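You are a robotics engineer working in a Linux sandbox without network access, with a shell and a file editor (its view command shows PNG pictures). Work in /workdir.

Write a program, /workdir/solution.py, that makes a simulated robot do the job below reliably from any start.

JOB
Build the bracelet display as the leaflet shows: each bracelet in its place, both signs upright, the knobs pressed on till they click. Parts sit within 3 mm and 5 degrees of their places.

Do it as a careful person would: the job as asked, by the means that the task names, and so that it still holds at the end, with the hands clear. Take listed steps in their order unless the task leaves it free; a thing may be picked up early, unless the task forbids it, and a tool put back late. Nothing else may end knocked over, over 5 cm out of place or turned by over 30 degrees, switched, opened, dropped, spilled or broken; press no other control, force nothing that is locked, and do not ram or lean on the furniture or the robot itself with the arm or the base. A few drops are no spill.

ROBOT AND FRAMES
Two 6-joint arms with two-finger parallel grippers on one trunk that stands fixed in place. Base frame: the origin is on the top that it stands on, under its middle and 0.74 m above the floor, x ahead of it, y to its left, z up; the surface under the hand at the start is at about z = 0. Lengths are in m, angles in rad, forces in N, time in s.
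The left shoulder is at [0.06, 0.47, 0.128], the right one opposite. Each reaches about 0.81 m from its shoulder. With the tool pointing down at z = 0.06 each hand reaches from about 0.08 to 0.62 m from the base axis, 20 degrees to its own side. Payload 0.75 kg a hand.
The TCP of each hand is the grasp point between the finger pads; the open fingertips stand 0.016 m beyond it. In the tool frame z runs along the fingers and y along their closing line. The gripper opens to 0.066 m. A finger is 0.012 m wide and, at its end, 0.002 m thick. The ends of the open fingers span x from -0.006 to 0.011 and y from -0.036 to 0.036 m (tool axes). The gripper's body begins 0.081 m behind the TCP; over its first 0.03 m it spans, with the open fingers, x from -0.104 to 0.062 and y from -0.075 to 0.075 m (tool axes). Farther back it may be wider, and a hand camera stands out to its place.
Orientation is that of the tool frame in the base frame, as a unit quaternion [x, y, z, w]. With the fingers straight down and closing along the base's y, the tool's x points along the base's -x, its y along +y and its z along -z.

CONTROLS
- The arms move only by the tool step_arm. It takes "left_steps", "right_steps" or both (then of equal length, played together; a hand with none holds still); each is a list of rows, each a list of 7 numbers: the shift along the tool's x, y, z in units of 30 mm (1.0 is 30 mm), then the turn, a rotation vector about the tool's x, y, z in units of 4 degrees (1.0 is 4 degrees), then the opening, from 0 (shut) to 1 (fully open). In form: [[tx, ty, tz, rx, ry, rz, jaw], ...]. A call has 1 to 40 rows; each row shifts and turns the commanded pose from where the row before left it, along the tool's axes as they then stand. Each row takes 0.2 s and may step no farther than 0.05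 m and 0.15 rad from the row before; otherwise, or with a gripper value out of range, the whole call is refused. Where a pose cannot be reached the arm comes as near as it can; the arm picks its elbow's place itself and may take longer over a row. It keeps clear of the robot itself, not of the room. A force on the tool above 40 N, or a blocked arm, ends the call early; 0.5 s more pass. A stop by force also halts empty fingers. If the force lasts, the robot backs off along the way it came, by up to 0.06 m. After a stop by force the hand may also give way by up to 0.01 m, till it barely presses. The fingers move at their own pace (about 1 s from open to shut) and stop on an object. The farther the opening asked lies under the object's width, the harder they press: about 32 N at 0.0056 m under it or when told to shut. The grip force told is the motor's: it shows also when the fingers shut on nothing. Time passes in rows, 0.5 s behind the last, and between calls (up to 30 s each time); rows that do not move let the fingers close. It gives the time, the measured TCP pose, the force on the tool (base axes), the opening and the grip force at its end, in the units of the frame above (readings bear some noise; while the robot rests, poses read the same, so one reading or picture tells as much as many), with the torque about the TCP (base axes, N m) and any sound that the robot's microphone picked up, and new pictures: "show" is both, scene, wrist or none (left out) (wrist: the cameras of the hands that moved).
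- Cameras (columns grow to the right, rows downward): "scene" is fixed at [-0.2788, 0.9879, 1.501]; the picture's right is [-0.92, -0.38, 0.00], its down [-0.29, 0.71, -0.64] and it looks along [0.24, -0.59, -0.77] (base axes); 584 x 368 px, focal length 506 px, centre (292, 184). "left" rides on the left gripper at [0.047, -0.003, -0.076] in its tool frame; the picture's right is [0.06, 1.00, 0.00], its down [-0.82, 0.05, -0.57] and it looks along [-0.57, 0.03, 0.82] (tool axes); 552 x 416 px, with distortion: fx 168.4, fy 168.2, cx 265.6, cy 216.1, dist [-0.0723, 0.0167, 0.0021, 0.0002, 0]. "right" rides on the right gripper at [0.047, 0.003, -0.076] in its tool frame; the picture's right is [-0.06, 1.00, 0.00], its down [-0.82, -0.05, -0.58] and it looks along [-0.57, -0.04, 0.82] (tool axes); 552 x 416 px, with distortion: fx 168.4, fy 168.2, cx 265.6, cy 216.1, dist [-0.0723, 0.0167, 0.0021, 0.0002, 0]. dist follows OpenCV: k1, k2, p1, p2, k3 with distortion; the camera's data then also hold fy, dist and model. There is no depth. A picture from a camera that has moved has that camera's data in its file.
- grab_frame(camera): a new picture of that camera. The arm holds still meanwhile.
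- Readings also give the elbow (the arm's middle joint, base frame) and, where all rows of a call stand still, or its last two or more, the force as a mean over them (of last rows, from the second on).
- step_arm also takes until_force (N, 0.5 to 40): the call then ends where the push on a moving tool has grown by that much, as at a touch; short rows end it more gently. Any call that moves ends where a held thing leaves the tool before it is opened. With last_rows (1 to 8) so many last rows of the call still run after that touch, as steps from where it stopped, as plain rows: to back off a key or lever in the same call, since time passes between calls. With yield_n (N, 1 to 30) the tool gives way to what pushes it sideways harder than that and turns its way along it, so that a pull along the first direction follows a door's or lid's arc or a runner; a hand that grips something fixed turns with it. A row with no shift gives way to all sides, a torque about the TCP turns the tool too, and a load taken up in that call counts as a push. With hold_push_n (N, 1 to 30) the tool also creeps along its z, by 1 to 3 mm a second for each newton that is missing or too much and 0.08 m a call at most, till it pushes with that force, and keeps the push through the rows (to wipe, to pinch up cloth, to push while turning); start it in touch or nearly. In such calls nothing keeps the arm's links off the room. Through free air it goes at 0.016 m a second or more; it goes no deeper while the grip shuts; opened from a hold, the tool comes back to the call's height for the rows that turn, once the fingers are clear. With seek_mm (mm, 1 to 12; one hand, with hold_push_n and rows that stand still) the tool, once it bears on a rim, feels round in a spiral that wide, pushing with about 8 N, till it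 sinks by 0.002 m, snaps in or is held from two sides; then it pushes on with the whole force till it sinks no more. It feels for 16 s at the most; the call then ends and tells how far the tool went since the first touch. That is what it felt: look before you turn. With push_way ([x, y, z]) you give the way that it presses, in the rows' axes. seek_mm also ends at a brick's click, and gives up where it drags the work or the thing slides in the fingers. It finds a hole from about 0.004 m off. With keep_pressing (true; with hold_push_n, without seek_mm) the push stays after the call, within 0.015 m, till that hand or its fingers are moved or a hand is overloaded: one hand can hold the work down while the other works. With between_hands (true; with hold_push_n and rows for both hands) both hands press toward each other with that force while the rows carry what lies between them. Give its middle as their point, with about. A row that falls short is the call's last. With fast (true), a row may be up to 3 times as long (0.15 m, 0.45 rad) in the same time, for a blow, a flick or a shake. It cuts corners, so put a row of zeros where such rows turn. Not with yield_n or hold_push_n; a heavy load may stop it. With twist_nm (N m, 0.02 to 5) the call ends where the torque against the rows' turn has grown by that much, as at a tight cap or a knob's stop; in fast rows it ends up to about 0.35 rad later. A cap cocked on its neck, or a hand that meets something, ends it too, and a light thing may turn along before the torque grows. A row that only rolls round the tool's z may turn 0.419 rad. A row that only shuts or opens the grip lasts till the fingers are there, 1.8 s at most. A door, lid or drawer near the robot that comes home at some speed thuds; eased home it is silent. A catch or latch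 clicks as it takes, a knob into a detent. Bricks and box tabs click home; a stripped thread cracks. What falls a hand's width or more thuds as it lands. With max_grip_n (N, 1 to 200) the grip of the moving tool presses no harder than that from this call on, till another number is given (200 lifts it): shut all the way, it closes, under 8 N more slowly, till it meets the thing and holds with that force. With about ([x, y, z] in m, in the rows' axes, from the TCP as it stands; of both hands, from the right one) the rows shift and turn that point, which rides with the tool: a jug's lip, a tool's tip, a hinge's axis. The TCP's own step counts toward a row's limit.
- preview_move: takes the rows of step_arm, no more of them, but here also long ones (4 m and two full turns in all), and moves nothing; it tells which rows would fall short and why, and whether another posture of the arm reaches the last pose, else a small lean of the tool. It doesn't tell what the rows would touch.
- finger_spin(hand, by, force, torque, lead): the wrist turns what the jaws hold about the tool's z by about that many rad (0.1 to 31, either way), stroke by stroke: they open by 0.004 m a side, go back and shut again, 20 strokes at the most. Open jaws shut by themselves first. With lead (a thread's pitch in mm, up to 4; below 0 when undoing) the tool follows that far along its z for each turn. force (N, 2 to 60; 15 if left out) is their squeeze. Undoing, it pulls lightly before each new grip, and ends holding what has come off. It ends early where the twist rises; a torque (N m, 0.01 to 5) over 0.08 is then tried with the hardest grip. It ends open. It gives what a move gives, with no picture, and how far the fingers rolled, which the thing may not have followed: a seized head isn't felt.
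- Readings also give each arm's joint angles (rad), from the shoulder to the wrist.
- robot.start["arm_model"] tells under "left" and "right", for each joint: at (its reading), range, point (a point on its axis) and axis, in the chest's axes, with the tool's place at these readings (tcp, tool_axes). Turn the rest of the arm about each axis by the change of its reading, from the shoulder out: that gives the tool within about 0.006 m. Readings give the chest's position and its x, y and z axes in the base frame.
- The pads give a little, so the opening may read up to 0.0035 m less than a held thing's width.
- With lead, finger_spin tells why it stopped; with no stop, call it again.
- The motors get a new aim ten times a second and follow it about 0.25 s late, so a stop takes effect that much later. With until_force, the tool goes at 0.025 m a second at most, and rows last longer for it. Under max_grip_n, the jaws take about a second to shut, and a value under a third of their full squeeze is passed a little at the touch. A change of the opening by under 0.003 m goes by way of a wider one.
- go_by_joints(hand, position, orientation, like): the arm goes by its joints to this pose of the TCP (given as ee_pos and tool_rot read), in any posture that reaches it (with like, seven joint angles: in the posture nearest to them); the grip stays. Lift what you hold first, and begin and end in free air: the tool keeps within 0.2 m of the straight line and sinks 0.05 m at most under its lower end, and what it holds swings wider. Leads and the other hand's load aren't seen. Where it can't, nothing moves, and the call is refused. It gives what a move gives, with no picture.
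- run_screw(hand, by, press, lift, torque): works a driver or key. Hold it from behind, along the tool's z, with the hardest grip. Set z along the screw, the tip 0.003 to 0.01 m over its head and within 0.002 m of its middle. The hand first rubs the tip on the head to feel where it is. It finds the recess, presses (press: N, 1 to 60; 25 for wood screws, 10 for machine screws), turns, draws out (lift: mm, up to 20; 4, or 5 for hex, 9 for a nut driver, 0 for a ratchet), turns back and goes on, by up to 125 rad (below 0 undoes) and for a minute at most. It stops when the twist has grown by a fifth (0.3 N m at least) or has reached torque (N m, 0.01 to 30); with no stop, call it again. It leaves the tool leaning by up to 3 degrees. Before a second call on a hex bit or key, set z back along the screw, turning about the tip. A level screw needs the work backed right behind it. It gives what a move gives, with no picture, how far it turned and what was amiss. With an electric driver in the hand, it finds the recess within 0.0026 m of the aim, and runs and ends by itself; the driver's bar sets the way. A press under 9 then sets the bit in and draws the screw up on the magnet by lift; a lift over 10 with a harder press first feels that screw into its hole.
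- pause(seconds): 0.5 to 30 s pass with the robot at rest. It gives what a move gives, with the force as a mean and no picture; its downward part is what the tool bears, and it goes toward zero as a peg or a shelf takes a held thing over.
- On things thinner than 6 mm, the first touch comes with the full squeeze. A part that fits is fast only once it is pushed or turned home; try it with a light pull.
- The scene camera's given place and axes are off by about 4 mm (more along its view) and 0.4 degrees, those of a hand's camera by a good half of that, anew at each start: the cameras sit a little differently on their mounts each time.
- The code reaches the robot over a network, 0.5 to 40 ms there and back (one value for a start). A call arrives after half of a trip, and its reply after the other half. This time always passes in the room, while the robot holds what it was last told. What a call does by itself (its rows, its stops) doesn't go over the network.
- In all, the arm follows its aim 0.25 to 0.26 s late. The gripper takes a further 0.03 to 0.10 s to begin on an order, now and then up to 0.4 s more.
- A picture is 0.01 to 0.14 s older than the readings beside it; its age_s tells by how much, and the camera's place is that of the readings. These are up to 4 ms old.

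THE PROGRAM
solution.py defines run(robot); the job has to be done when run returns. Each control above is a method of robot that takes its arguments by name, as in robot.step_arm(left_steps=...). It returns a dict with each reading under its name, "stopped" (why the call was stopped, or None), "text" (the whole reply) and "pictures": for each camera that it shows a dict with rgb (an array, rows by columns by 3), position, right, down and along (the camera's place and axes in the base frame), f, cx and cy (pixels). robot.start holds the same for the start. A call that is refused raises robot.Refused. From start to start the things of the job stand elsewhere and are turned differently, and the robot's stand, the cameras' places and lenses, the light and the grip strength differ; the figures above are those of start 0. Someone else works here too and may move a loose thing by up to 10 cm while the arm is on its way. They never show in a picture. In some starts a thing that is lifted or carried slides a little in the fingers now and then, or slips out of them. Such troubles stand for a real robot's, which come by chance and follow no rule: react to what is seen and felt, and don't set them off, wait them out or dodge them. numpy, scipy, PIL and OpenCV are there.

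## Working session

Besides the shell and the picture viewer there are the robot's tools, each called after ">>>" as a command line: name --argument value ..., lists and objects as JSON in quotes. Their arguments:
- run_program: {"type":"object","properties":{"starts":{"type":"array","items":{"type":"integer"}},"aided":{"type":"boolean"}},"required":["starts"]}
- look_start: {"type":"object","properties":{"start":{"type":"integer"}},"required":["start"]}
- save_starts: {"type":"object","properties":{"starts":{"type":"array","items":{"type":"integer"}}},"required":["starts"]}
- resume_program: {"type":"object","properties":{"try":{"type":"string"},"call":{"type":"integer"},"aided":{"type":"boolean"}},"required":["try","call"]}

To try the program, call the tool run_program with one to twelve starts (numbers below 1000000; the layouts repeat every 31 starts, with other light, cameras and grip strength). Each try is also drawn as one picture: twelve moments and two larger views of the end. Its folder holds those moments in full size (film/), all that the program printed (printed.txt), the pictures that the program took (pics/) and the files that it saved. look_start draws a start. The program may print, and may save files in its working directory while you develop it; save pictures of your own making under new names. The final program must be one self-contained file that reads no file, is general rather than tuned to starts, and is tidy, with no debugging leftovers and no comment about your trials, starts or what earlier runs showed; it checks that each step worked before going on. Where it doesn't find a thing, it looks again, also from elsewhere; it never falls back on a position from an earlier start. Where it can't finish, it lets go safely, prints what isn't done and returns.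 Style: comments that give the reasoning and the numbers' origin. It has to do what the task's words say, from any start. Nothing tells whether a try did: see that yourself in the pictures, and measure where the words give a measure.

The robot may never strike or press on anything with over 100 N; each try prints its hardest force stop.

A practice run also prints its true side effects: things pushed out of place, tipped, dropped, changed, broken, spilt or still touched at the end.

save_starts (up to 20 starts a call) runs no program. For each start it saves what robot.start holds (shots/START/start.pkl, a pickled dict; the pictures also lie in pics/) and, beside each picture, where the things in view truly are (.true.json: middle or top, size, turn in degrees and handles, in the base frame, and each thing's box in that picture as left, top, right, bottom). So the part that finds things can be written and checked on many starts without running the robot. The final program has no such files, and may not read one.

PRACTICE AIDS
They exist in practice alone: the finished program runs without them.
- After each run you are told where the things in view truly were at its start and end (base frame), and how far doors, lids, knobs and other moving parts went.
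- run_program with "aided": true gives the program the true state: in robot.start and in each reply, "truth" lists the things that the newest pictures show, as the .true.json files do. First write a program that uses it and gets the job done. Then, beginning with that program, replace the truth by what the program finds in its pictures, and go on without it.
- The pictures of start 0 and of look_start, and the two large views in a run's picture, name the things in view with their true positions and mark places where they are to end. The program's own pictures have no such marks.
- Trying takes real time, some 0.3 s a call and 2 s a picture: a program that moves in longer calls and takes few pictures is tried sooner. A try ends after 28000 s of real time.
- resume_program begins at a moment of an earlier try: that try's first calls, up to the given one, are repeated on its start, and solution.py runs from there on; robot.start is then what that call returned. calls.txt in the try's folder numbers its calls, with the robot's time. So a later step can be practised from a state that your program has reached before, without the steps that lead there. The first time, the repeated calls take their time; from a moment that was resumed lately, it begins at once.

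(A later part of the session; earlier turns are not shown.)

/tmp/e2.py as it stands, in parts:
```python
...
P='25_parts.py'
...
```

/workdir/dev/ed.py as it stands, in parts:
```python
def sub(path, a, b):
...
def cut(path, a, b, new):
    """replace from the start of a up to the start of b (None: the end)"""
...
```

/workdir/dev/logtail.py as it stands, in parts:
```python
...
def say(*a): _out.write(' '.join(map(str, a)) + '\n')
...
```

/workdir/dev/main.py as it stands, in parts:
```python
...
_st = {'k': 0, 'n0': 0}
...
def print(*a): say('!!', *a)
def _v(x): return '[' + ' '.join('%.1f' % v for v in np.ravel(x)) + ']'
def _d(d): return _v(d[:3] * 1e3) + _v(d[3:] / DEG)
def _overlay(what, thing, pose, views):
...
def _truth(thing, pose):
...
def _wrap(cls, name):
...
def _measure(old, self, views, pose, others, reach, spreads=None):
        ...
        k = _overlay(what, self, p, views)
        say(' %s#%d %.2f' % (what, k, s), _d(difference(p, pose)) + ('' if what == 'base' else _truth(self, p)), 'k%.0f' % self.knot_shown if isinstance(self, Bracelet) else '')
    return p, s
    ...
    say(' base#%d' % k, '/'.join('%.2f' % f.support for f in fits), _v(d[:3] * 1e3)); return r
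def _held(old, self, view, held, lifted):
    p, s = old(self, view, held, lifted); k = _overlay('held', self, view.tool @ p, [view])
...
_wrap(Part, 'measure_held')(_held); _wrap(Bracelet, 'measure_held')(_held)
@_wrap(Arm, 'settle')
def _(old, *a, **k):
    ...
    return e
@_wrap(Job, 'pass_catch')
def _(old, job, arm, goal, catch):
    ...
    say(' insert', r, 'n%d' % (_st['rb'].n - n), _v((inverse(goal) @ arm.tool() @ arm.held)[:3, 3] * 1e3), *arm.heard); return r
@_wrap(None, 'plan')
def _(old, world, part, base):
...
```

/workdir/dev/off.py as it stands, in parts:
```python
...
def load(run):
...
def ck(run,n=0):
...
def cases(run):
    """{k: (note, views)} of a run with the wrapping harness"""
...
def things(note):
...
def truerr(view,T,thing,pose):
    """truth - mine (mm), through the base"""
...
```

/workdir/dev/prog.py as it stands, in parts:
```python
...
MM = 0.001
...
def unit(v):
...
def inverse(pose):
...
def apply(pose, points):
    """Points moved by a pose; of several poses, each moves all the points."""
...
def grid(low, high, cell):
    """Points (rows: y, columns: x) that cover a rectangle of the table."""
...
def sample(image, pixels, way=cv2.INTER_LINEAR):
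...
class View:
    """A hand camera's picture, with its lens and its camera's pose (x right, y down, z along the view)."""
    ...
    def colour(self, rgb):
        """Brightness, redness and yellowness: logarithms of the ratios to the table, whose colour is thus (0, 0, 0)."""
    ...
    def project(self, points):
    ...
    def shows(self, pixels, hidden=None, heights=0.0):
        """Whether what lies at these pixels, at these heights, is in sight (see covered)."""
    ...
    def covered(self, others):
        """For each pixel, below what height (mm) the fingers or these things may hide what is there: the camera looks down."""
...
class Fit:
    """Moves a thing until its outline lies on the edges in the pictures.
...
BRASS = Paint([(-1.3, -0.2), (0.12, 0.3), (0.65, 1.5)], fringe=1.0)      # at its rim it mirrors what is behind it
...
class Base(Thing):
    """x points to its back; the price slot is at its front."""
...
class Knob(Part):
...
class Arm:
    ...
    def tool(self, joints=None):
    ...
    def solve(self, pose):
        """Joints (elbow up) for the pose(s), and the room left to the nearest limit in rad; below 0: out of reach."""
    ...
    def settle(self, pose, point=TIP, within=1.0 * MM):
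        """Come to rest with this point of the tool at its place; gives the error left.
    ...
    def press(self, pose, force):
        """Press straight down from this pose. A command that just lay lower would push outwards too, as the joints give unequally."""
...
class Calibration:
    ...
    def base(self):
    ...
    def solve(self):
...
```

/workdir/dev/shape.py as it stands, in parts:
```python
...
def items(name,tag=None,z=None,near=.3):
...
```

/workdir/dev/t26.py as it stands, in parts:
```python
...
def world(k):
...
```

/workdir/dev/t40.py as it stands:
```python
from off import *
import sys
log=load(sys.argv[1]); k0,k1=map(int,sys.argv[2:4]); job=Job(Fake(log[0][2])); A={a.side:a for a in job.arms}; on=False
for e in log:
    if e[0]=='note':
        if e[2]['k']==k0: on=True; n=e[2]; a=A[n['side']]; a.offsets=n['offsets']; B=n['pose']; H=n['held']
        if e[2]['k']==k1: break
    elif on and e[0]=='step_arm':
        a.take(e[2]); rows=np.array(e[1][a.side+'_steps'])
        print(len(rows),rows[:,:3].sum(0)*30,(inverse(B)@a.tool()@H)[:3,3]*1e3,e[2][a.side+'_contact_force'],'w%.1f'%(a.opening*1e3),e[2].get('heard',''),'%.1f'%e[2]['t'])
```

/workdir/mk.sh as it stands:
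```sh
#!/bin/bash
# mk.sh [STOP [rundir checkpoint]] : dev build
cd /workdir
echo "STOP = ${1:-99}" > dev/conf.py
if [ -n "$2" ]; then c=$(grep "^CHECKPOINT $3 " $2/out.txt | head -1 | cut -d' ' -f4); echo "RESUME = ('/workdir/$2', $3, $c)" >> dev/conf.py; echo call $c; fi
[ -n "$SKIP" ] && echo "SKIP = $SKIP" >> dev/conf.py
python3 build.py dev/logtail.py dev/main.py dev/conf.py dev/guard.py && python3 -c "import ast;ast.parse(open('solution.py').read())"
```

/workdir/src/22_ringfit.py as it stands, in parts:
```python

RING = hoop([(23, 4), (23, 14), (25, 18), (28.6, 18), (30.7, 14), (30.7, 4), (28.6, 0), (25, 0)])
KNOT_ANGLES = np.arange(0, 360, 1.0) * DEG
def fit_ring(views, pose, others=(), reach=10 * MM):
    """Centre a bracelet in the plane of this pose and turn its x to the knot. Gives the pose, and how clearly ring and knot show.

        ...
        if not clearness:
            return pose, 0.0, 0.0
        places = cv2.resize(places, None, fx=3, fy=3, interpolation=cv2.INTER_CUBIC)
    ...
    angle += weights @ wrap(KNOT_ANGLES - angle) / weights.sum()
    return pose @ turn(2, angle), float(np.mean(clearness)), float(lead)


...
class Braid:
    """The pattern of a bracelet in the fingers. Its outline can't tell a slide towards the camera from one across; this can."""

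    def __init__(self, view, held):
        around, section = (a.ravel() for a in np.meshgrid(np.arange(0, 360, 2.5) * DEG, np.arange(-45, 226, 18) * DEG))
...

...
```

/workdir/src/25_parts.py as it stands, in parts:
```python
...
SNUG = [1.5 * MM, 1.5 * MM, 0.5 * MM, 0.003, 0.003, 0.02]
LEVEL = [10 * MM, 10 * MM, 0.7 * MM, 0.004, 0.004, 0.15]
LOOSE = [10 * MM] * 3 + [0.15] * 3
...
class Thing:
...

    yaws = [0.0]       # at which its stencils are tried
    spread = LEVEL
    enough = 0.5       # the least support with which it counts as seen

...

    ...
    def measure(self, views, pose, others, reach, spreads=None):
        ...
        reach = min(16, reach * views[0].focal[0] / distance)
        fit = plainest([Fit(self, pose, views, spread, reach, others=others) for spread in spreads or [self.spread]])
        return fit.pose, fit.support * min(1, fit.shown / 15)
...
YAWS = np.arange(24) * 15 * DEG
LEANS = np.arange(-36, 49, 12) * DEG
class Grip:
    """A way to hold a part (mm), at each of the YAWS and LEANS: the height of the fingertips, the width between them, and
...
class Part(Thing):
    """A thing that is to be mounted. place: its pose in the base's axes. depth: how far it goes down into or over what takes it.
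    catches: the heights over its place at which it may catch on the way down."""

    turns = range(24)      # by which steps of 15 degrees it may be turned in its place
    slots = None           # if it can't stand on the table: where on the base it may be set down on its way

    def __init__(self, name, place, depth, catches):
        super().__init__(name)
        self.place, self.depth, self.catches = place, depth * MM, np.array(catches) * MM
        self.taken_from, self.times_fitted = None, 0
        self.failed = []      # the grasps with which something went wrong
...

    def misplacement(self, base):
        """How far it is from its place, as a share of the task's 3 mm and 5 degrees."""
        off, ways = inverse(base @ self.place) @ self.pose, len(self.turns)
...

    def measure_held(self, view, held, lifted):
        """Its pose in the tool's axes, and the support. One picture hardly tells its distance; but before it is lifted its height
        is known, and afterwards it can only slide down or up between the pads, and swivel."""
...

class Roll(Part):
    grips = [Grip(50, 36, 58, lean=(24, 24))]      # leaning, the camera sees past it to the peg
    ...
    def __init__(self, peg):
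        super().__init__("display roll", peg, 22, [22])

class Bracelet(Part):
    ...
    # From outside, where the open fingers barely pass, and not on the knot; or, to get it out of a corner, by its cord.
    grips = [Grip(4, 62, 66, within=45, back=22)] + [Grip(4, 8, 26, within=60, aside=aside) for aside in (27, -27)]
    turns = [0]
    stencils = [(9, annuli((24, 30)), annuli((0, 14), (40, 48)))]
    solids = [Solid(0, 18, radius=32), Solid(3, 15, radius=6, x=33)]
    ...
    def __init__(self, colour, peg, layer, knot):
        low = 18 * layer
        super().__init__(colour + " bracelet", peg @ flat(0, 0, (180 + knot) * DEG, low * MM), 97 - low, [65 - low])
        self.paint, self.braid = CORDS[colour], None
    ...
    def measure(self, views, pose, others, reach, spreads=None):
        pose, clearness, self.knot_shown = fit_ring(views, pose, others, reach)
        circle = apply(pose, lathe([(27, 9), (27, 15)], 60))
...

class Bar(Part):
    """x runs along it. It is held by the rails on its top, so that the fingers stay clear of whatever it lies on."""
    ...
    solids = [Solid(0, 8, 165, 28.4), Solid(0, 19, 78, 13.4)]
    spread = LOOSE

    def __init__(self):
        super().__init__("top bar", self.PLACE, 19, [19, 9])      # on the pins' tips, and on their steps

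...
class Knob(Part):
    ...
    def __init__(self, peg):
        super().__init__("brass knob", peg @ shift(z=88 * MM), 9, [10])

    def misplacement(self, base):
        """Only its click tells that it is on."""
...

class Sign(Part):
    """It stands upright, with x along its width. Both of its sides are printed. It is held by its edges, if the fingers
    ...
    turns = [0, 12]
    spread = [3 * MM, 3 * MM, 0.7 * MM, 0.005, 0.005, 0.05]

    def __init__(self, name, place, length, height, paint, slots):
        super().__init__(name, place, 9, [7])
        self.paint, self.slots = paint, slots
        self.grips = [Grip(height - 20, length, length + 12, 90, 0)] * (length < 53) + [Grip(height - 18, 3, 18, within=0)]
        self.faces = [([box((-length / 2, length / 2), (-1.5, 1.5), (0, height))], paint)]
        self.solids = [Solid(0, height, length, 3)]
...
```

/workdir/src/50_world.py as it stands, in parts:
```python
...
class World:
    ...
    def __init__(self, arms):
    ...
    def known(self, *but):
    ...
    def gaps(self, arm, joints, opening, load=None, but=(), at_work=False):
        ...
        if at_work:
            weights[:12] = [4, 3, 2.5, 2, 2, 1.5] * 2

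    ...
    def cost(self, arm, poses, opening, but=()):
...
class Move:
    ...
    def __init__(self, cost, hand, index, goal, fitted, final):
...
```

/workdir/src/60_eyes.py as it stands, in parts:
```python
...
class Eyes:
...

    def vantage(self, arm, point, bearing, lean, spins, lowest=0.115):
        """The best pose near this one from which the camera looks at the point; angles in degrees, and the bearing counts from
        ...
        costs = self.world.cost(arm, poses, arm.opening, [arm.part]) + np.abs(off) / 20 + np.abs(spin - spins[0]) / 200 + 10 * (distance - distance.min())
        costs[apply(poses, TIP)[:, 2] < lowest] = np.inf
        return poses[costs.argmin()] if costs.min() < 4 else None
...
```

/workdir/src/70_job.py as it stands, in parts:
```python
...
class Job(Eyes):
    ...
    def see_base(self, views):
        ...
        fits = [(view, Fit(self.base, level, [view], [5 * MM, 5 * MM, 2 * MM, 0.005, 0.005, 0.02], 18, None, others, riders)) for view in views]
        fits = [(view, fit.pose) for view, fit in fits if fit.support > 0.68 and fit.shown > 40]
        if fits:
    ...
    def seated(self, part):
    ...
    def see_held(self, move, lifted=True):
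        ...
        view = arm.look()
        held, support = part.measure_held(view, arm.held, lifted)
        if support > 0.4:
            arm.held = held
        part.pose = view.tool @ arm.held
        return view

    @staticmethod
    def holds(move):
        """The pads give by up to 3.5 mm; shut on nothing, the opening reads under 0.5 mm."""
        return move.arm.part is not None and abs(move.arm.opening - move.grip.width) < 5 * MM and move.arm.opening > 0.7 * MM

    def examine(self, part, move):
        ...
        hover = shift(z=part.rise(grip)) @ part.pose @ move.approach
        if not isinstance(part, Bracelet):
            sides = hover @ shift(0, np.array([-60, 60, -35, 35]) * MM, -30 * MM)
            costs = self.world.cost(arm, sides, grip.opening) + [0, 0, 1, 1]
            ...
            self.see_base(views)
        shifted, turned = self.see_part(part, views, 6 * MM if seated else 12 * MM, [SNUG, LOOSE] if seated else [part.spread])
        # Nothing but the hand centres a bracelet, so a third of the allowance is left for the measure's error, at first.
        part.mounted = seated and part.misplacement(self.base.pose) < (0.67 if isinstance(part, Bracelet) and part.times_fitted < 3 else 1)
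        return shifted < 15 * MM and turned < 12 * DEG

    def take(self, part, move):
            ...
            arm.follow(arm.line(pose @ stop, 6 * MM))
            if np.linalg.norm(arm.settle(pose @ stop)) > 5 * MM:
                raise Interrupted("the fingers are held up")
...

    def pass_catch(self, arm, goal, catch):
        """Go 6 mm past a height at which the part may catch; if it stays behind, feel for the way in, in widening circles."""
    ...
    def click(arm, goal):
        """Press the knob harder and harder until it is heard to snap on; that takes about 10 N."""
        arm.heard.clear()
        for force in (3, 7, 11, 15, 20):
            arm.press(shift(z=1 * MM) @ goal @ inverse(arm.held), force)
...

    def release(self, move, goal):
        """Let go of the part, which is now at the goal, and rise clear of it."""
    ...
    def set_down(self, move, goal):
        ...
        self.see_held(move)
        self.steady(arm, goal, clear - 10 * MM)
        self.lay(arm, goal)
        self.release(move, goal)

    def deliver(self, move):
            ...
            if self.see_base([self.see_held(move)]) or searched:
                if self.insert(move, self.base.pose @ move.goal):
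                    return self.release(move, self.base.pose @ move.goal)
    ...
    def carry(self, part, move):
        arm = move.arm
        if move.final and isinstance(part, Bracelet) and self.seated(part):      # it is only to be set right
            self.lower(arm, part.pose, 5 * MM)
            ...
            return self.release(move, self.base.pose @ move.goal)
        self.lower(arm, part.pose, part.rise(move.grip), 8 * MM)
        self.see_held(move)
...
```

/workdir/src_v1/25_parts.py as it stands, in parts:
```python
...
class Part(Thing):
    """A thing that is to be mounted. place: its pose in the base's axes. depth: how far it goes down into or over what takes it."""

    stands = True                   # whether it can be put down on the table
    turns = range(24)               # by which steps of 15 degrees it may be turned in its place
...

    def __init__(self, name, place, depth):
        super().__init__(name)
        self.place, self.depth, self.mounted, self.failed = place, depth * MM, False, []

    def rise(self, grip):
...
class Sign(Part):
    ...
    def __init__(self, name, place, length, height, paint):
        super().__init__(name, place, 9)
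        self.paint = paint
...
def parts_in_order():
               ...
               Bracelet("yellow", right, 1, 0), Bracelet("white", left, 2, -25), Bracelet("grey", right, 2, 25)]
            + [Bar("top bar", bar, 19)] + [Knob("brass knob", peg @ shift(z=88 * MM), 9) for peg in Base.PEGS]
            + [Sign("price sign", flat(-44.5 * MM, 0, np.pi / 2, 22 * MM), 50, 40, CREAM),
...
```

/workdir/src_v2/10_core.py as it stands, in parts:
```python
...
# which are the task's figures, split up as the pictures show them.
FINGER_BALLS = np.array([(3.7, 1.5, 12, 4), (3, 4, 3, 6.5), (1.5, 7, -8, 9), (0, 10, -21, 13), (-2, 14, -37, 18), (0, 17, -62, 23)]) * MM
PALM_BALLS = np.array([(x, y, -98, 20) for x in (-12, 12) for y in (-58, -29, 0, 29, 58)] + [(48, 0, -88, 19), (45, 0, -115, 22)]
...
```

View /workdir/tmp/a.png

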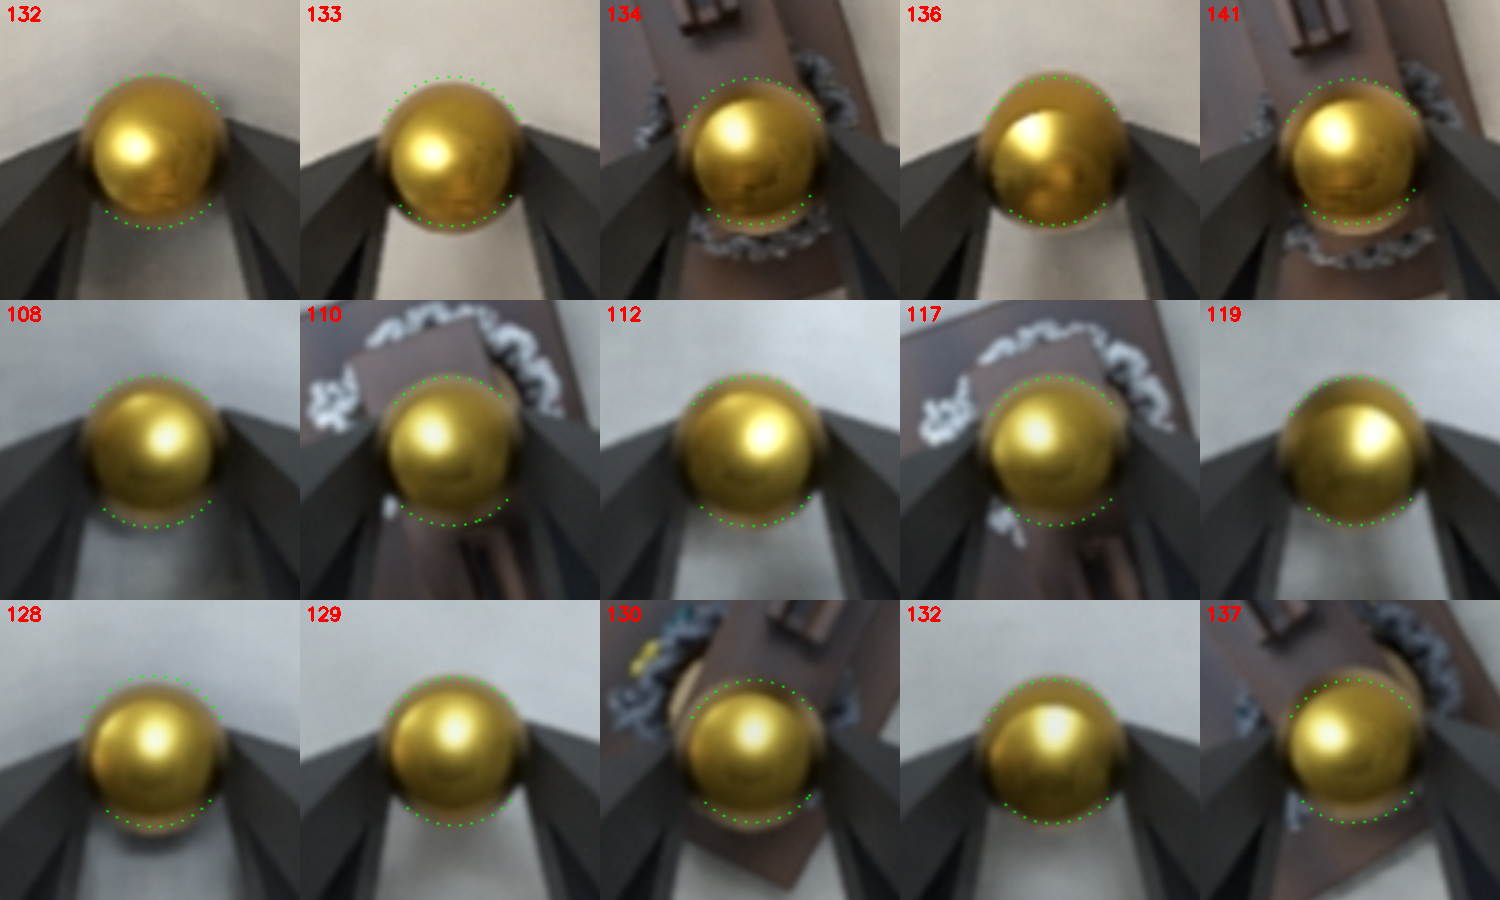

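```bash
cd /workdir && cat > dev/t53.py <<'E'
from off import *
import prog
np.set_printoptions(precision=1)
G=[]
for run in sys.argv[1:]:
    C=cases(run); prev=None
    for k,(n,V) in C.items():
        if n['what']=='held' and 'knob' in n['thing']:
            if prev!=k-1: G.append([])
            prev=k; G[-1].append((k,n,V[0]))
G=[g for g in G if len(g)==3]
def centroid(v,pose,held):
    # yellowness on the plane of its shoulder
    g=grid([-.018,-.018],[.018,.018],.0005)+[0,0,.014]; y=v.colour(sample(v.rgb,v.project(apply(pose,g))))[...,2]
    w=np.clip((y-.35)/.3,0,1); c=(g*w[...,None]).sum((0,1))/w.sum(); return apply(held,c*[1,1,0])
def edge(v,pose,W,fr):
    K=Knob(Base.PEGS[0]); BRASS.fringe=fr; T=View.TONES
    class V2(View):
        def edges(s,*a):
            s.TONES=T*np.float32(W); s.colour=lambda rgb:(np.log(np.maximum(rgb,0)/s.white+.05)-.05)@T
            return View.edges(s,*a)
    v.__class__=V2
    f=Fit(K,pose,[v],[1.5*MM,1.5*MM,.1*MM,.001,.001,.001],8); v.__class__=View; del v.TONES,v.colour
    return apply(inverse(v.tool),f.pose[:3,3])
M={'cent':lambda v,p,h:centroid(v,p,h),'edge':lambda v,p,h:edge(v,p,[1,1,1],1),'yel':lambda v,p,h:edge(v,p,[1,0,3],1),'yel3':lambda v,p,h:edge(v,p,[1,0,10],2)}
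for name,m in M.items():
    out=[]
    for g in G:
        h=g[0][1]['held']; P=np.array([apply(inverse(h),m(v,v.tool@h,h)) for k,n,v in g]); R=h[:3,:3]; ax=R.T@np.array([1.,0,0]); ax=unit(ax*[1,1,0]); ay=R.T@[0,1.,0]
        out.append(np.c_[P@ax,P@ay]*1e3)
    out=np.array(out); print(name,'sd',out.std(1,ddof=1).mean(0).round(2),'y mean',out[...,1].mean().round(2),*[o[:,0] for o in out])
E
python3 dev/t53.py runs/022_start0 runs/022_start3 runs/021_start0 | sed 's/  */ /g; s/\[ /[/g; s/ \]/]/g'
```

```text
cent sd [0.1 0.1] y mean -0.03 [-0.7 -0.6 0.1] [0.1 0.1 -0.] [-0.7 -0.6 -0.9] [-0.7 -0.7 -0.8] [0.8 0.8 0.6] [-0.2 -0.2 -0.4] [0.3 0.3 0.6] [0.1 0. 0.3]
edge sd [0.3 0.2] y mean 0.1 [-0.7 0.3 0.6] [0.3 0.2 1.2] [-0.6 -0.6 0.3] [-0.6 -0.7 -0.8] [0.8 0.8 0.8] [-0.2 -0.1 -0.4] [1.5 0.4 0.8] [0.2 0.2 -0.]
yel sd [0.2 0.2] y mean 0.03 [-0.6 -0.7 -0.1] [0.3 0.3 0.2] [-0.6 -0.6 -0.5] [-0.6 -0.7 -0.7] [0.8 0.7 0.3] [-0.2 -0.2 -0.2] [0.5 0.4 -0.6] [0.2 0.2 0.2]
yel3 sd [0.4 0.2] y mean 0.03 [-0.7 -0.7 1.] [0.3 0.3 0.2] [-0.6 -0.6 -0.5] [-0.6 -0.6 -0.6] [0.7 -0.1 0.9] [-0.2 -0.5 -0.1] [1.5 0.4 -0.5] [0.3 0.2 -0.8]
```

```bash
cd /workdir && for a in "022_start3 125 126" "022_start3 138 139" "022_start0 129 130" "022_start0 142 143"; do python3 dev/t40.py runs/$a | grep -B5 -A1 snap | cut -d']' -f2- | sed 's/  */ /g'; echo; done
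```

```text
 [ 15.44 60.29 119.85] [0.8, 0.5, 4.2] w21.1 841.4
 [ 12.83 61.49 119.71] [9.3, 10.1, 0.6] w21.1 842.2
 [ 14.11 61.89 122.56] [-0.5, 0.8, -7.2] w21.1 842.9
 [ 14.12 61.82 113.48] [-0.4, 1.6, 4.5] w21.1 844.0
 [ 13.4 60. 107.72] [2.4, 3.1, 5.0] w21.1 snap 844.8
 [ 13.39 60.05 107.52] [-1.6, -0.6, 2.5] w21.1 845.5

 [ 14.6 -61.81 122.73] [-6.9, -7.3, -2.2] w21.2 915.6
 [ 13.05 -61.5 113.67] [1.6, 0.0, 5.0] w21.2 916.7
 [ 12. -62.85 108.37] [2.0, 0.5, 3.4] w21.2 917.5
 [ 11.2 -63.55 106.32] [-0.8, 0.0, 4.0] w21.2 918.2
 [ 11.16 -63.71 105.3 ] [-1.7, -2.3, 7.0] w21.2 919.0
 [ 11.53 -64.28 104.43] [-0.5, -2.1, 10.3] w21.3 snap 919.8
 [ 11.66 -63.99 104.44] [-2.4, -3.7, 4.1] w21.1 920.5

 [ 14.72 62.48 122.25] [-5.3, 6.5, -1.0] w21.0 909.6
 [ 14.26 61.91 122.83] [1.9, -3.2, -5.4] w21.0 910.3
 [ 14.87 61.46 114.96] [0.9, -2.1, 6.9] w21.0 911.4
 [ 15.12 61.52 114.79] [5.4, -7.0, 14.6] w21.0 912.2
 [ 15.19 61.39 114.08] [7.4, -11.3, 18.5] w21.0 912.9
 [ 12.92 64.61 103.98] [3.2, -5.7, 14.9] w20.9 snap 913.8
 [ 13.04 64.23 104.11] [1.7, -2.8, 7.7] w20.9 914.5

 [ 12.81 -61.79 124.42] [0.7, 0.5, -8.6] w20.9 1011.0
 [ 14.23 -63.12 123.32] [-8.1, -7.2, -1.2] w20.9 1011.7
 [ 14.05 -61.8 123.93] [-7.4, -5.3, -0.6] w20.9 1012.4
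 [ 13.61 -62.66 113.01] [1.5, 0.8, 4.6] w20.9 1013.8
 [ 11.87 -64.21 106.29] [1.1, 0.7, 3.9] w20.9 1014.5
 [ 11.95 -65.36 104.67] [3.6, 0.9, 9.6] w20.9 snap 1015.4
 [ 11.91 -65.03 104.59] [4.5, 4.0, 7.6] w20.9 1016.2
Traceback (most recent call last):
  File "/workdir/dev/t40.py", line 9, in <module>
    a.take(e[2]); rows=np.array(e[1][a.side+'_steps'])
                                ~~~~^^^^^^^^^^^^^^^^^
KeyError: 'left_steps'
```

```bash
cd /workdir && cp -r src src_v3 && python3 - <<'E'
import sys; sys.path.insert(0,'dev')
from ed import *
# fingers
sub('10_core.py',"FINGER_BALLS = np.array([(3.7, 1.5, 12, 4), (3, 4, 3, 6.5), (1.5, 7, -8, 9), (0, 10, -21, 13), (-2, 14, -37, 18), (0, 17, -62, 23)]) * MM",
"""FINGER_BALLS = np.array([(3.7, 1.5, 12, 4), (3, 4, 3, 6.5), (-4, 7, -9, 7.5), (7, 8, -8, 7.5), (-7, 10, -22, 10), (9, 12, -21, 10),
                         (-11, 14, -38, 13), (11, 16, -35, 13), (-14, 17, -54, 16), (17, 17, -51, 16), (0, 17, -70, 21)]) * MM""")
sub('50_world.py',"weights[:12] = [4, 3, 2.5, 2, 2, 1.5] * 2","weights[:2 * len(FINGER_BALLS)] = np.tile(np.interp(FINGER_BALLS[:, 2] / MM, [-60, -20, 12], [1.5, 2, 4]), 2)")
# ring model
sub('22_ringfit.py',"RING = hoop([(23, 4), (23, 14), (25, 18), (28.6, 18), (30.7, 14), (30.7, 4), (28.6, 0), (25, 0)])",
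"# The mean outline of a braid (mm); it is as if it began a little under the table.\nRING = hoop([(23, 2.6), (23, 12.6), (25, 16.6), (28.6, 16.6), (30.7, 12.6), (30.7, 2.6), (28.6, -1.4), (25, -1.4)])")
sub('22_ringfit.py','and turn its x to the knot. Gives the pose, and how clearly ring and knot show.','and turn its x to the knot, if that shows. Gives the pose, and how clear it is.')
sub('22_ringfit.py',"return pose, 0.0, 0.0","return pose, 0.0")
sub('22_ringfit.py',"return pose @ turn(2, angle), float(np.mean(clearness)), float(lead)","return pose @ turn(2, angle * (lead > 12)), np.mean(clearness)")
cut('22_ringfit.py',"    def __init__(self, view, held):",None,'''    def __init__(self, view, held, others):
        around, section = (a.ravel() for a in np.meshgrid(np.arange(0, 360, 2.5) * DEG, np.arange(-45, 226, 18) * DEG))
        outwards, across, up = np.c_[np.cos(around), np.sin(around), 0 * around], np.cos(section)[:, None], np.sin(section)[:, None] * UP
        self.points = (outwards * (27 + 3.5 * across) + 7.6 * UP + 8 * up) * MM
        eye = apply(inverse(view.tool @ held), view.pose[:3, 3])
        self.facing = (unit(2 * outwards * across + up) * unit(eye - self.points)).sum(1) > 0.5
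        self.first, self.held, self.shown = view, held, self.in_sight(view, held, others)

    def in_sight(self, view, held, others):
        points = apply(view.tool @ held, self.points)
        return self.facing & view.shows(view.project(points), view.covered(others), points[:, 2])

    def follow(self, view, others):
        """The pose, slid and swivelled between the pads, in which the pattern shows best; and its correlation."""
        held, points = self.held, self.points[self.shown & self.in_sight(view, self.held, others)]
        if len(points) < 50:
            return held, 0.0

        def read(view, helds):
            """The fine light and shade at the points, for each pose in the tool's axes."""
            bright = view.colour(view.rgb)[..., 0]
            values = sample(cv2.GaussianBlur(bright, (0, 0), 0.8) - cv2.GaussianBlur(bright, (0, 0), 3), view.project(apply(view.tool @ helds, points)))
            return unit(values - values.mean(1, keepdims=True))

        pattern = read(self.first, held[None])[0]
        for step, count in ((1.5, 8), (0.5, 3)):      # mm
            x, z = (a.ravel() * step for a in np.meshgrid(*[np.arange(-count, count + 1)] * 2))
            best = []
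            for swivel in np.arange(-2, 3) * 3 * step:
                helds = shift(x * MM, 0, z * MM) @ shift(*TIP) @ turn(1, swivel * DEG) @ shift(*-TIP) @ held
                scores = read(view, helds) @ pattern - 0.002 * (np.hypot(x, z) + abs(swivel))
                best.append((scores.max(), helds[scores.argmax()]))
            score, held = max(best, key=lambda item: item[0])
        return held, score
''')
P='25_parts.py'
sub(P,"    spread = LEVEL\n","    spreads = [LEVEL]\n")
sub(P,"for spread in spreads or [self.spread]])","for spread in spreads or self.spreads])")
sub(P,"    spread = LOOSE\n","    spreads = [LOOSE]\n")
sub(P,"    spread = [3 * MM, 3 * MM, 0.7 * MM, 0.005, 0.005, 0.05]\n","    spreads = [[3 * MM, 3 * MM, 0.7 * MM, 0.005, 0.005, 0.05], LOOSE]\n")
cut(P,'    """A thing that is to be mounted.','    turns = range(24)','''    """A thing that is to be mounted. place: its pose in the base's axes. depth: how far it goes down into or over what takes it."""

''')
sub(P,"""    def __init__(self, name, place, depth, catches):
        super().__init__(name)
        self.place, self.depth, self.catches = place, depth * MM, np.array(catches) * MM
""","""    def __init__(self, name, place, depth):
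        super().__init__(name)
        self.place, self.depth = place, depth * MM
""")
cut(P,"    def misplacement(self, base):\n        \"\"\"How far","class Roll",'''    def in_place(self, base, allowance=3 * MM):
        """Whether it is within the task's 3 mm and 5 degrees."""
        off, ways = inverse(base @ self.place) @ self.pose, len(self.turns)
        askew = wrap(heading(off) * ways) / ways if ways < len(YAWS) else 0
        return np.linalg.norm(off[:3, 3]) < allowance and np.hypot(tilt(off), askew) < 5 * DEG

    def measure_held(self, view, held, others, lifted):
        """Its pose in the tool's axes. One picture hardly tells its distance; but before it is lifted its height is known, and
        afterwards it can only slide down or up between the pads, and swivel."""
        x, _, z = view.tool[2, :3]
        plumb = view.tool @ shift(*TIP) @ turn(1, np.arctan2(x, z))
        spread = [0.4 * MM, 0.3 * MM, 3 * MM, 0.01, 0.08, 0.01] if lifted else [1.5 * MM, 0.5 * MM, 0.5 * MM, 0.01, 0.02, 0.02]
        fit = Fit(self, view.tool @ held, [view], spread, 14 if lifted else 8, plumb)
        return inverse(view.tool) @ fit.pose if fit.support > 0.4 else held


''')
sub(P,'super().__init__("display roll", peg, 22, [22])','super().__init__("display roll", peg, 22)')
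sub(P,", 97 - low, [65 - low])",", 97 - low)")
sub(P,'self.PLACE, 19, [19, 9])      # on the pins\' tips, and on their steps','self.PLACE, 19)')
sub(P,"peg @ shift(z=88 * MM), 9, [10])","peg @ shift(z=88 * MM), 9)")
sub(P,"super().__init__(name, place, 9, [7])","super().__init__(name, place, 9)")
sub(P,"pose, clearness, self.knot_shown = fit_ring","pose, clearness = fit_ring")
sub(P,"""    grips = [Grip(4, 62, 66, within=45, back=22)] + [Grip(4, 8, 26, within=60, aside=aside) for aside in (27, -27)]
""","""    grips = [Grip(4, 62, 66, within=45, back=22)] + [Grip(4, 8, 26, within=60, aside=aside) for aside in (27, -27)]
    grips[0].dislike[::2] += 2      # to the pads it has twelve corners, one at the knot; held by two of them it may turn
""")
cut(P,"    def measure_held(self, view, held, lifted):\n        if lifted:","class Bar",'''    def in_place(self, base):
        """Nothing but the hand centres it, so at first a third of the allowance is left for the measure's error."""
        return super().in_place(base, 2 * MM if self.times_fitted < 3 else 3 * MM)

    def measure_held(self, view, held, others, lifted):
        """Its pattern tells how it has slid. Lifted off its shadow, its outline is as good a measure as all that went before."""
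        if lifted:
            slid, likeness = self.braid.follow(view, others)
            if likeness > 0.4:
                pose, clearness = fit_ring([view], view.tool @ slid, others, 5 * MM)
                held = slid @ shift(*(inverse(view.tool @ slid) @ pose)[:3, 3] * (clearness > 0.7) / 2)
        self.braid = Braid(view, held, others)
        return held


''')
cut(P,"    def misplacement(self, base):\n        \"\"\"Only its click","class Sign",'''    def in_place(self, base):
        """Only its click tells that it is on."""
        return self.mounted

    def measure_held(self, view, held, others, lifted):
        """Its rim fades into what is behind it, but the middle of its yellow is sure. A later slide doesn't show from above."""
        points = grid([-14 * MM] * 2, [14.1 * MM] * 2, 0.5 * MM) + 11 * MM * UP
        for _ in range(0 if lifted else 3):
            yellow = view.colour(sample(view.rgb, view.project(apply(view.tool @ held, points))))[..., 2]
            held = held @ shift(*np.average(points[..., :2], (0, 1), np.clip(yellow - 0.35, 1e-6, 0.3)))
        return held


''')
sub(P,"""        self.faces = [([box((-length / 2""","""        self.grips[0].dislike[:, np.isclose(LEANS, -24 * DEG)] += 2      # from straight above a slide wouldn't show
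        self.faces = [([box((-length / 2""")
E='60_eyes.py'
cut(E,"    def vantage(","        costs[apply(poses",'''    def vantage(self, arm, point, bearings, lean, spins, lowest=0.115):
        """The best pose near this one from which the camera looks at the point; angles in degrees, and the bearing counts from
        the shoulder's. The fingertips stay above the lowest height: that of the tallest loose part, wherever that may be."""
        off, bearing, spin, farther = (a.ravel() for a in np.meshgrid([0, 10, -10, 20, -20], bearings, spins, np.arange(0, 0.1, 0.03)))
        distance = 0.1 + farther + max(lowest - point[2], 0.04)
        poses = (flat(*point[:2], bearing * DEG + self.bearing(arm, point), point[2]) @ turn(1, np.pi - (lean + off) * DEG)
                 @ turn(2, spin * DEG) @ shift(-40 * MM, 0, 76 * MM - distance))      # the camera sits 76 mm behind the TCP, and 47 mm aside
        costs = (self.world.cost(arm, poses, arm.opening, [arm.part])
                 + np.abs(off) / 20 + np.abs(bearing - bearing[0]) / 100 + np.abs(spin - spin[0]) / 200 + 10 * farther)
''')
sub(E,"    def vantage(",'''    @staticmethod
    def bearing(arm, point):
        return np.arctan2(*(point - arm.shoulder)[1::-1])

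    def vantage(''')
J='70_job.py'
sub(J,"fit.support > 0.68","fit.support > 0.6")
sub(J,"""        held, support = part.measure_held(view, arm.held, lifted)
        if support > 0.4:
            arm.held = held
""","""        arm.held = part.measure_held(view, arm.held, self.world.known(part), lifted)
""")
sub(J,"""        if not isinstance(part, Bracelet):
            sides""","""        if isinstance(part, Sign):      # its height and tilt show only in its face
            facing = wrap(heading(part.pose) - self.bearing(arm, point) + np.array([0.5, -0.5]) * np.pi) / DEG
            poses = [self.vantage(arm, point + 0.02 * UP, sorted(facing, key=abs), 40, [0, 45, -45, 90, -90]), hover]
        elif not isinstance(part, Bracelet):
            sides""")
sub(J,"[SNUG, LOOSE] if seated else [part.spread])","[SNUG, LOOSE] if seated else part.spreads)")
cut(J,"        # Nothing but the hand centres","        return shifted <","        part.mounted = seated and part.in_place(self.base.pose)\n")
sub(J,"""            if np.linalg.norm(arm.settle(pose @ stop)) > 5 * MM:""","""            if (arm.tool() - pose @ stop)[2, 3] > 5 * MM or np.linalg.norm(arm.settle(pose @ stop)) > 5 * MM:""")
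cut(J,"    def pass_catch(","    def release(",'''    def feel_down(self, arm, goal, home):
        """Lower the part to this height 5 mm at a time, so that it never presses hard, however it has slid in the fingers.
        Where it stays behind, feel for the way in, in widening circles."""
        while (height := self.height(arm, goal)) > home:
            for radius in np.array([0, 1.2, 2, 3, 4]) * MM:
                angles = np.arange(1, 11 if radius else 2) * np.pi / 5
                circle = goal @ shift(radius * np.cos(angles), radius * np.sin(angles), height - 5 * MM)
                arm.follow(arm.solve(circle @ inverse(arm.held))[0])
                if self.height(arm, goal) < max(height - 2 * MM, home):
                    break
            else:
                return False
        return True

    def insert(self, move):
        """Lower the held part into its place; False if it doesn't go home."""
        arm, part, goal = move.arm, move.arm.part, self.base.pose @ move.goal
        self.steady(arm, goal, part.depth + 4 * MM)
        if isinstance(part, Bracelet):
            self.lower(arm, goal, 12 * MM, 6 * MM)
            return self.height(arm, goal) < 20 * MM and self.centre(move)
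        if isinstance(part, Knob):
            self.feel_down(arm, goal, 4 * MM)
            return self.click(arm, goal)
        if not self.feel_down(arm, goal, 6.5 * MM):      # 2 mm under the last edge at which any part may catch
            return False
        self.lower(arm, goal, 0)
        return True

    def centre(self, move):
        """Bring a bracelet round its roll to just over its place; if it touched, it would drag the one below along."""
        self.see_base([self.see_held(move)])
        self.steady(move.arm, self.base.pose @ move.goal, 2.5 * MM)
        return True

    @staticmethod
    def click(arm, goal):
        """Press the knob harder and harder until it is heard to snap on; that takes about 10 N."""
        for force in (0, 4, 8, 12, 16, 20):
            arm.press(goal @ inverse(arm.held), force)
            if any("snap" in sound or "click" in sound for sound in arm.heard):
                arm.part.mounted = True
                arm.press(arm.tool(), 0)
                return True
        return False

''')
sub(J,"""        self.steady(arm, goal, clear - 10 * MM)
        self.lay(arm, goal)
""","""        self.steady(arm, goal, clear - 10 * MM)
        self.lower(arm, goal, 0)
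""")
sub(J,"                if self.insert(move, self.base.pose @ move.goal):","                arm.heard.clear()\n                if self.insert(move):")
cut(J,"        if move.final and isinstance(part, Bracelet) and self.seated(part):","        self.lower(arm, part.pose, part.rise",'''        off = difference(part.pose, self.base.pose @ part.place)
        if move.final and isinstance(part, Bracelet) and self.seated(part) and np.linalg.norm(off[3:]) < 20 * DEG:      # only to be set right
            self.lower(arm, part.pose, 8 * MM)
            self.centre(move)
            return self.release(move, self.base.pose @ move.goal)
''')
M='/workdir/dev/main.py'
sub(M,", 'k%.0f' % self.knot_shown if isinstance(self, Bracelet) else '')",")")
cut(M,"def _held(","@_wrap(Arm, 'settle')",'''def _held(old, self, view, held, others, lifted):
    _st['s'] = None; F = globals()['Fit']; fits = []
    globals()['Fit'] = lambda *a, **k: fits.append(F(*a, **k)) or fits[-1]
    try: p = old(self, view, held, others, lifted)
    finally: globals()['Fit'] = F
    k = _overlay('held', self, view.tool @ p, [view]); s = fits[0].support if fits else _st['s']
    near = np.linalg.norm((view.tool @ p - _st['job'].base.pose)[:2, 3]) < .09
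    say(' held#%d' % k, '%.2f' % s if s else '', '' if lifted else 'w%.1f' % (view.opening * 1e3), _d(difference(p, held)) + (_truth(self, view.tool @ p) if near else '')); return p
for _c in (Part, Bracelet, Knob): _wrap(_c, 'measure_held')(_held)
@_wrap(Braid, 'follow')
def _(old, *a):
    r = old(*a); _st['s'] = r[1]; return r
''')
cut(M,"@_wrap(Job, 'pass_catch')","@_wrap(None, 'plan')",'''@_wrap(Job, 'feel_down')
def _(old, job, arm, goal, home):
    hs = []; f = arm.follow
    def g(path, **k):
        f(path, **k); hs.append(('o' if len(path) > 1 else '') + '%.0f' % (job.height(arm, goal) * 1e3))
    arm.follow = g
    try: return old(job, arm, goal, home)
    finally: del arm.follow; say(' feel', *hs)
@_wrap(Job, 'release')
def _(old, job, move, goal):
    arm = move.arm; say(' release', _v((arm.tool() @ arm.held - goal)[:3, 3] * 1e3), *arm.heard); arm.heard.clear(); return old(job, move, goal)
''')
sub(M,"_d(difference(p, pose)) + ('' if what == 'base' else _truth(self, p)))","_d(difference(p, pose)) + (_truth(self, p) if what == 'look' else ''))")
E
python3 build.py && cat dev/t26.py && time python3 dev/t26.py 2>&1 | tail -32 | cut -c1-220
```

```text
# planner on all layouts from the truth
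from off import *
from lay import layout
import os; os.chdir('/workdir')
def world(k):
    T=layout(k); st=pickle.load(open(f'shots/{k}/start.pkl','rb')); e=Job(Fake(st)); g=lambda n:[t for t in T if t['name']==n]
    b=g('display base')[0]; e.base.pose=flat(*b['centre'][:2],(b['yaw']+90)*DEG)
    for a in e.arms: a.joints=a.solve(hand_pose([0.26,0.45*np.sign(a.shoulder[1]),0.26]))[0]
    used=[]
    for p in e.parts:
        ts=[t for t in g(p.name) if not any(t is u for u in used)]
        if ts:
            t=ts[0]; used.append(t); p.pose=tpose(t)
            if isinstance(p,Bar) and t['tilt']: p.pose=tpose(t,.008)@turn(0 if t['tilt']>25 else 1,t['tilt']*DEG)
    h,pr=e.parts[12].pose,e.parts[11].pose
    if h is not None: e.holder.pose=h@turn(2,0 if pr is None or (inverse(h)@pr)[1,3]<0 else np.pi)@inverse(Holder.SLOTS['header sign'])
    L=[t for t in T if 'leaflet' in t['name'] or 'card' in t['name']]
    e.world.clutter=cKDTree([[0,0,-1]]); e.share_out()
    return e
if __name__=='__main__':
  for k in map(int,sys.argv[1:]) if sys.argv[1:] else range(31):
    e=world(k); B=e.base.pose; s='%2d'%k
    for p in e.parts:
        s+='|'+p.name[:2]
        if p.pose is None: s+='?'; p.pose=B@p.place; continue
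        try:
            for _ in range(3):
                m=plan(e.world,p,B); s+=f" {m.arm.side[0]}{chr(39)*p.grips.index(m.grip)}{LEANS[m.index[1]]/DEG:.0f}"+(f":{m.cost:.0f}" if m.cost>2.5 else ''); p.pose=B@m.goal if m.fitted else m.goal
                if m.final: break
        except Interrupted as x: s+=' NONE'; p.pose=B@p.place
    print(s)
 0|di l24|di r24|pu r24|te l0:5 r24|pi r12|ye l12:3 r0|wh l24|gr r0|to r0|br l-24|br r-24|pr r'-24:3 r-12|he r-12
 1|di l24|di r24|pu r24|te r24|pi r12|ye l0:3 r0|wh l12:3 r12|gr r0|to r0|br l-24|br l-36|pr r24:5|he r-12
 2|di l24|di r24|pu r24|te r24|pi r12|ye l0:3 r0|wh l12|gr r0|to r0|br l-24|br r-36|pr r-12|he r-12
 3|di l24|di r24|pu r24:4|te r24:3|pi r12|ye l0:4 r24|wh l12|gr r0|to r0|br r-24|br r-24|pr r-12:3|he r-12
 4|di l24|di r24|pu r24|te r24|pi r12|ye l12:3 r0|wh l24|gr r0|to r0|br l-24|br r-24|pr r-12|he r-12
 5|di l24|di r24|pu r24:3|te r24|pi r12|ye l0:3 r0|wh r12|gr r0|to l-24:3|br r-24|br r-24|pr r-12|he r0
 6|di l36|di r24|pu r24:3|te l0:5 r24|pi r24|ye l36|wh l24|gr r0|to r12|br l-36|br r-24|pr r'36:14 l-36|he r12
 7|di l36|di r24|pu r24:3|te r36|pi r24|ye l0:3 r12|wh l24|gr r0|to r-12|br r-36|br l-24:3 r-24|pr r24|he r-12
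 8|di l36|di r24|pu r24:3|te r24|pi r12|ye r24|wh r24|gr r0|to r0|br l-36|br r-24|pr r-12|he r-12
 9|di r24|di r24|pu r24|te r24|pi r12|ye r24:3|wh l12|gr r'-36:4 r0|to r0|br l-24|br l-36|pr r-12|he r-12
10|di r24|di l36|pu r''-24:5 r24|te r24|pi r12|ye l36|wh l24|gr r12|to r0|br l-24|br l-36|pr r-12|he r-12
11|di r24|di r24|pu r24|te r36:3|pi r12|ye r12|wh r12|gr r0|to r0|br l-36|br r-24|pr r-36:4|he r0
12|di r24|di r36|pu r'-36:6 r24|te r24|pi r12|ye r24|wh l12:3 r0|gr r0|to r0|br r-24|br r-24|pr r-12|he r0
13|di l24|di r24|pu r24|te r24|pi r12|ye l12:3 r0|wh l24|gr r0|to r0|br l-24|br l-24 r-24|pr r-12|he r-12
14|di l24|di r24|pu r24:3|te r24|pi r12|ye l0:3 r0|wh l12:4 r12|gr r0|to r0|br l-24|br r-24|pr r-12|he r-12
15|di l24|di r24|pu r36|te l0:5 r24|pi r12|ye l24:4 r0|wh l12|gr r0|to r0|br l-24|br r-36|pr r-12|he r-12
16|di l24|di r24|pu r24|te r36:4|pi r12|ye l12:3 r0|wh l24|gr r0|to r0|br l-24|br r-36|pr r-12|he r-12
17|di l24|di r24|pu r24|te r48:4|pi r12|ye r24|wh l12|gr r0|to r0|br l-24|br r-24|pr r-12|he r-12
18|di l24|di r24|pu r-12:5 r24|te r24|pi r12|ye l12:3 r0|wh l12|gr r0|to r0|br r-24|br r-24|pr r-12|he r-12
19|di l24|di r24|pu r24|te l12:5 r24|pi r12|ye r24|wh l12|gr r-12|to r0|br l-24|br r-36|pr r-12|he r-12
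20|di l24|di r24|pu r24|te r24|pi r-12|ye l12:3 r0|wh l12|gr r0|to r-12|br l-24|br r-24|pr r-12|he r-12
21|di l36|di r24|pu r36|te l12:5 r24|pi r12|ye l12:3 r12|wh r24|gr r0|to r0|br l-36|br l-24 r-24|pr r-12|he r-12
22|di l24|di r24|pu r24|te r24|pi r12|ye l12:3 r0|wh l24|gr r0|to r0|br l-24|br r-36|pr r-12|he r-12
23|di l24|di r24|pu r24|te r24|pi r12|ye l0:3 r0|wh l12|gr r0|to r0|br l-24|br r-24|pr r-12|he r-12
24|di l36|di r24|pu r24|te r24|pi r12|ye l12:3 r0|wh l12|gr r0|to r0|br l-24|br r-24|pr r-12|he r0
25|di l24|di r24|pu r24|te r24:3|pi r12|ye r24|wh l24|gr r0|to r0|br l-36|br l-24 r-24|pr r24|he r-12
26|di l24|di r24|pu r24|te r36:4|pi r-12|ye l0:3 r12|wh l-12:3 r12|gr r0|to r0|br l-24|br r-36|pr r-12|he r-12
27|di r24|di l24|pu r24|te l24|pi r0|ye l24|wh l24|gr r24|to r0|br r-24|br l-24|pr r-36:9 r0:3|he r-12
28|di l36|di r24|pu r24|te r24|pi r0|ye r24|wh r12|gr r0|to r0|br r-24|br r-24|pr r'-24:3 r-12|he r-12
29|di l24|di r24|pu r24|te r24|pi r12|ye l0:3 r12|wh l-24|gr r0|to r0|br l-24|br r-24|pr r-12|he r-12
30|di l24|di r24|pu r''-24:5 r36|te r24|pi r12|ye l0:3 r0|wh l24|gr r12|to r0|br l-36|br r-24|pr r-12|he r-12
real	3m46.346s
user	3m45.709s
sys	0m0.721s
```

```bash
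cd /workdir && ./mk.sh && cat dev/replay.py && cat > dev/smoke.py <<'E'
"""Runs solution.py on a kinematic fake robot that shows logged pictures: only to catch crashes in the later steps."""
from off import *
import prog
run=sys.argv[1]; C=cases(run); log=load(run)
job=ck(run,int(sys.argv[2])); 
for k,(n,V) in C.items():
    T=things(n); t=[x for x in T if x.name==n['thing']][0]; others=[x for x in T if x.pose is not None and x is not t]
    if n['what']=='held':
        lifted=C[k-1][0]['what']=='held' or (getattr(keep,'name',0)==t.name and C[k-1][0]['what']=='base' and C[k-2][0]['what']=='held') if k>3 else False
        if not lifted: keep=t; h=n['held']
        t0=time.time(); h2=keep.measure_held(V[0],h,others,lifted)
        if isinstance(t,Bracelet) and np.linalg.norm((n['pose']-T[0].pose)[:2,3])<.08 and n['pose'][2,3]>.015: print(k,t.name[:4],truerr(V[0],T,t,n['pose']).round(1),truerr(V[0],T,t,V[0].tool@h2).round(1),'%.1fs'%(time.time()-t0),end=' | ')
        h=h2
E
python3 dev/smoke.py runs/022_start3 0 | sed 's/  */ /g; s/\[ /[/g; s/ \]/]/g'
```

```text
# python3 dev/replay.py rundir : runs the current solution.py against the logged replies, in tmp/replay
import sys,os,pickle,runpy,cv2,shutil
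run=os.path.abspath(sys.argv[1]); f=open(run+'/log.pkl','rb')
class End(BaseException): pass
class R:
    class Refused(Exception): pass
    def __init__(s): s.start=s.next('start')
    def next(s,name):
        while True:
            try: e=pickle.load(f)
            except EOFError: raise End()
            if e[0]=='note': continue
            if e[0]=='refused': raise s.Refused(e[2])
            if e[0]!=name: print('diverged',e[0],name); raise End()
            r=e[2]; r['pictures']={c:dict(p,rgb=cv2.imdecode(p['rgb'],1)) for c,p in r['pictures'].items()}; return r
    def __getattr__(s,n): return lambda **k: s.next(n)
shutil.rmtree('/workdir/tmp/replay',True); os.makedirs('/workdir/tmp/replay'); os.chdir('/workdir/tmp/replay')
try: runpy.run_path('/workdir/solution.py')['run'](R())
except End: pass
25 purp [1.1 2. -1.3] [1.1 1.6 -1.3] 0.5s | 27 purp [-0.2 1.2 -1.3] [0.2 1.3 -1.6] 0.3s | 33 purp [0.9 -0.4 -1.1] [0.9 -0.4 -1.1] 0.0s | 40 teal [4. -3. -1.4] [3.7 -2. -1.9] 0.3s | 42 teal [2.7 -2.5 -1.2] [2.8 -2.1 -1.3] 0.2s | 48 teal [0.2 0.9 -1.1] [0.2 0.9 -1.1] 0.0s | 55 pink [0.3 1. -0.] [0.1 0.6 -0.] 0.3s | 57 pink [0.2 0.6 -1.2] [0.4 0.6 -1.1] 0.2s | 69 yell [2.7 -0.1 -0.9] [2.2 0.3 -1.4] 0.4s | 71 yell [1.2 1. -2.2] [0.6 1.3 -3.1] 0.3s | 78 whit [3.7 1.8 0.1] [0.9 0.9 -0.4] 0.3s | 80 whit [3.3 1.2 0.8] [0. -0.5 0.1] 0.3s | 86 whit [-0.7 1.5 0.6] [-0.7 1.5 0.6] 0.1s | 93 grey [1.8 0.1 -0.3] [2.3 0.4 -0.8] 0.5s | 95 grey [0.7 0.5 0.7] [0.6 1.2 0.8] 0.4s | 
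```

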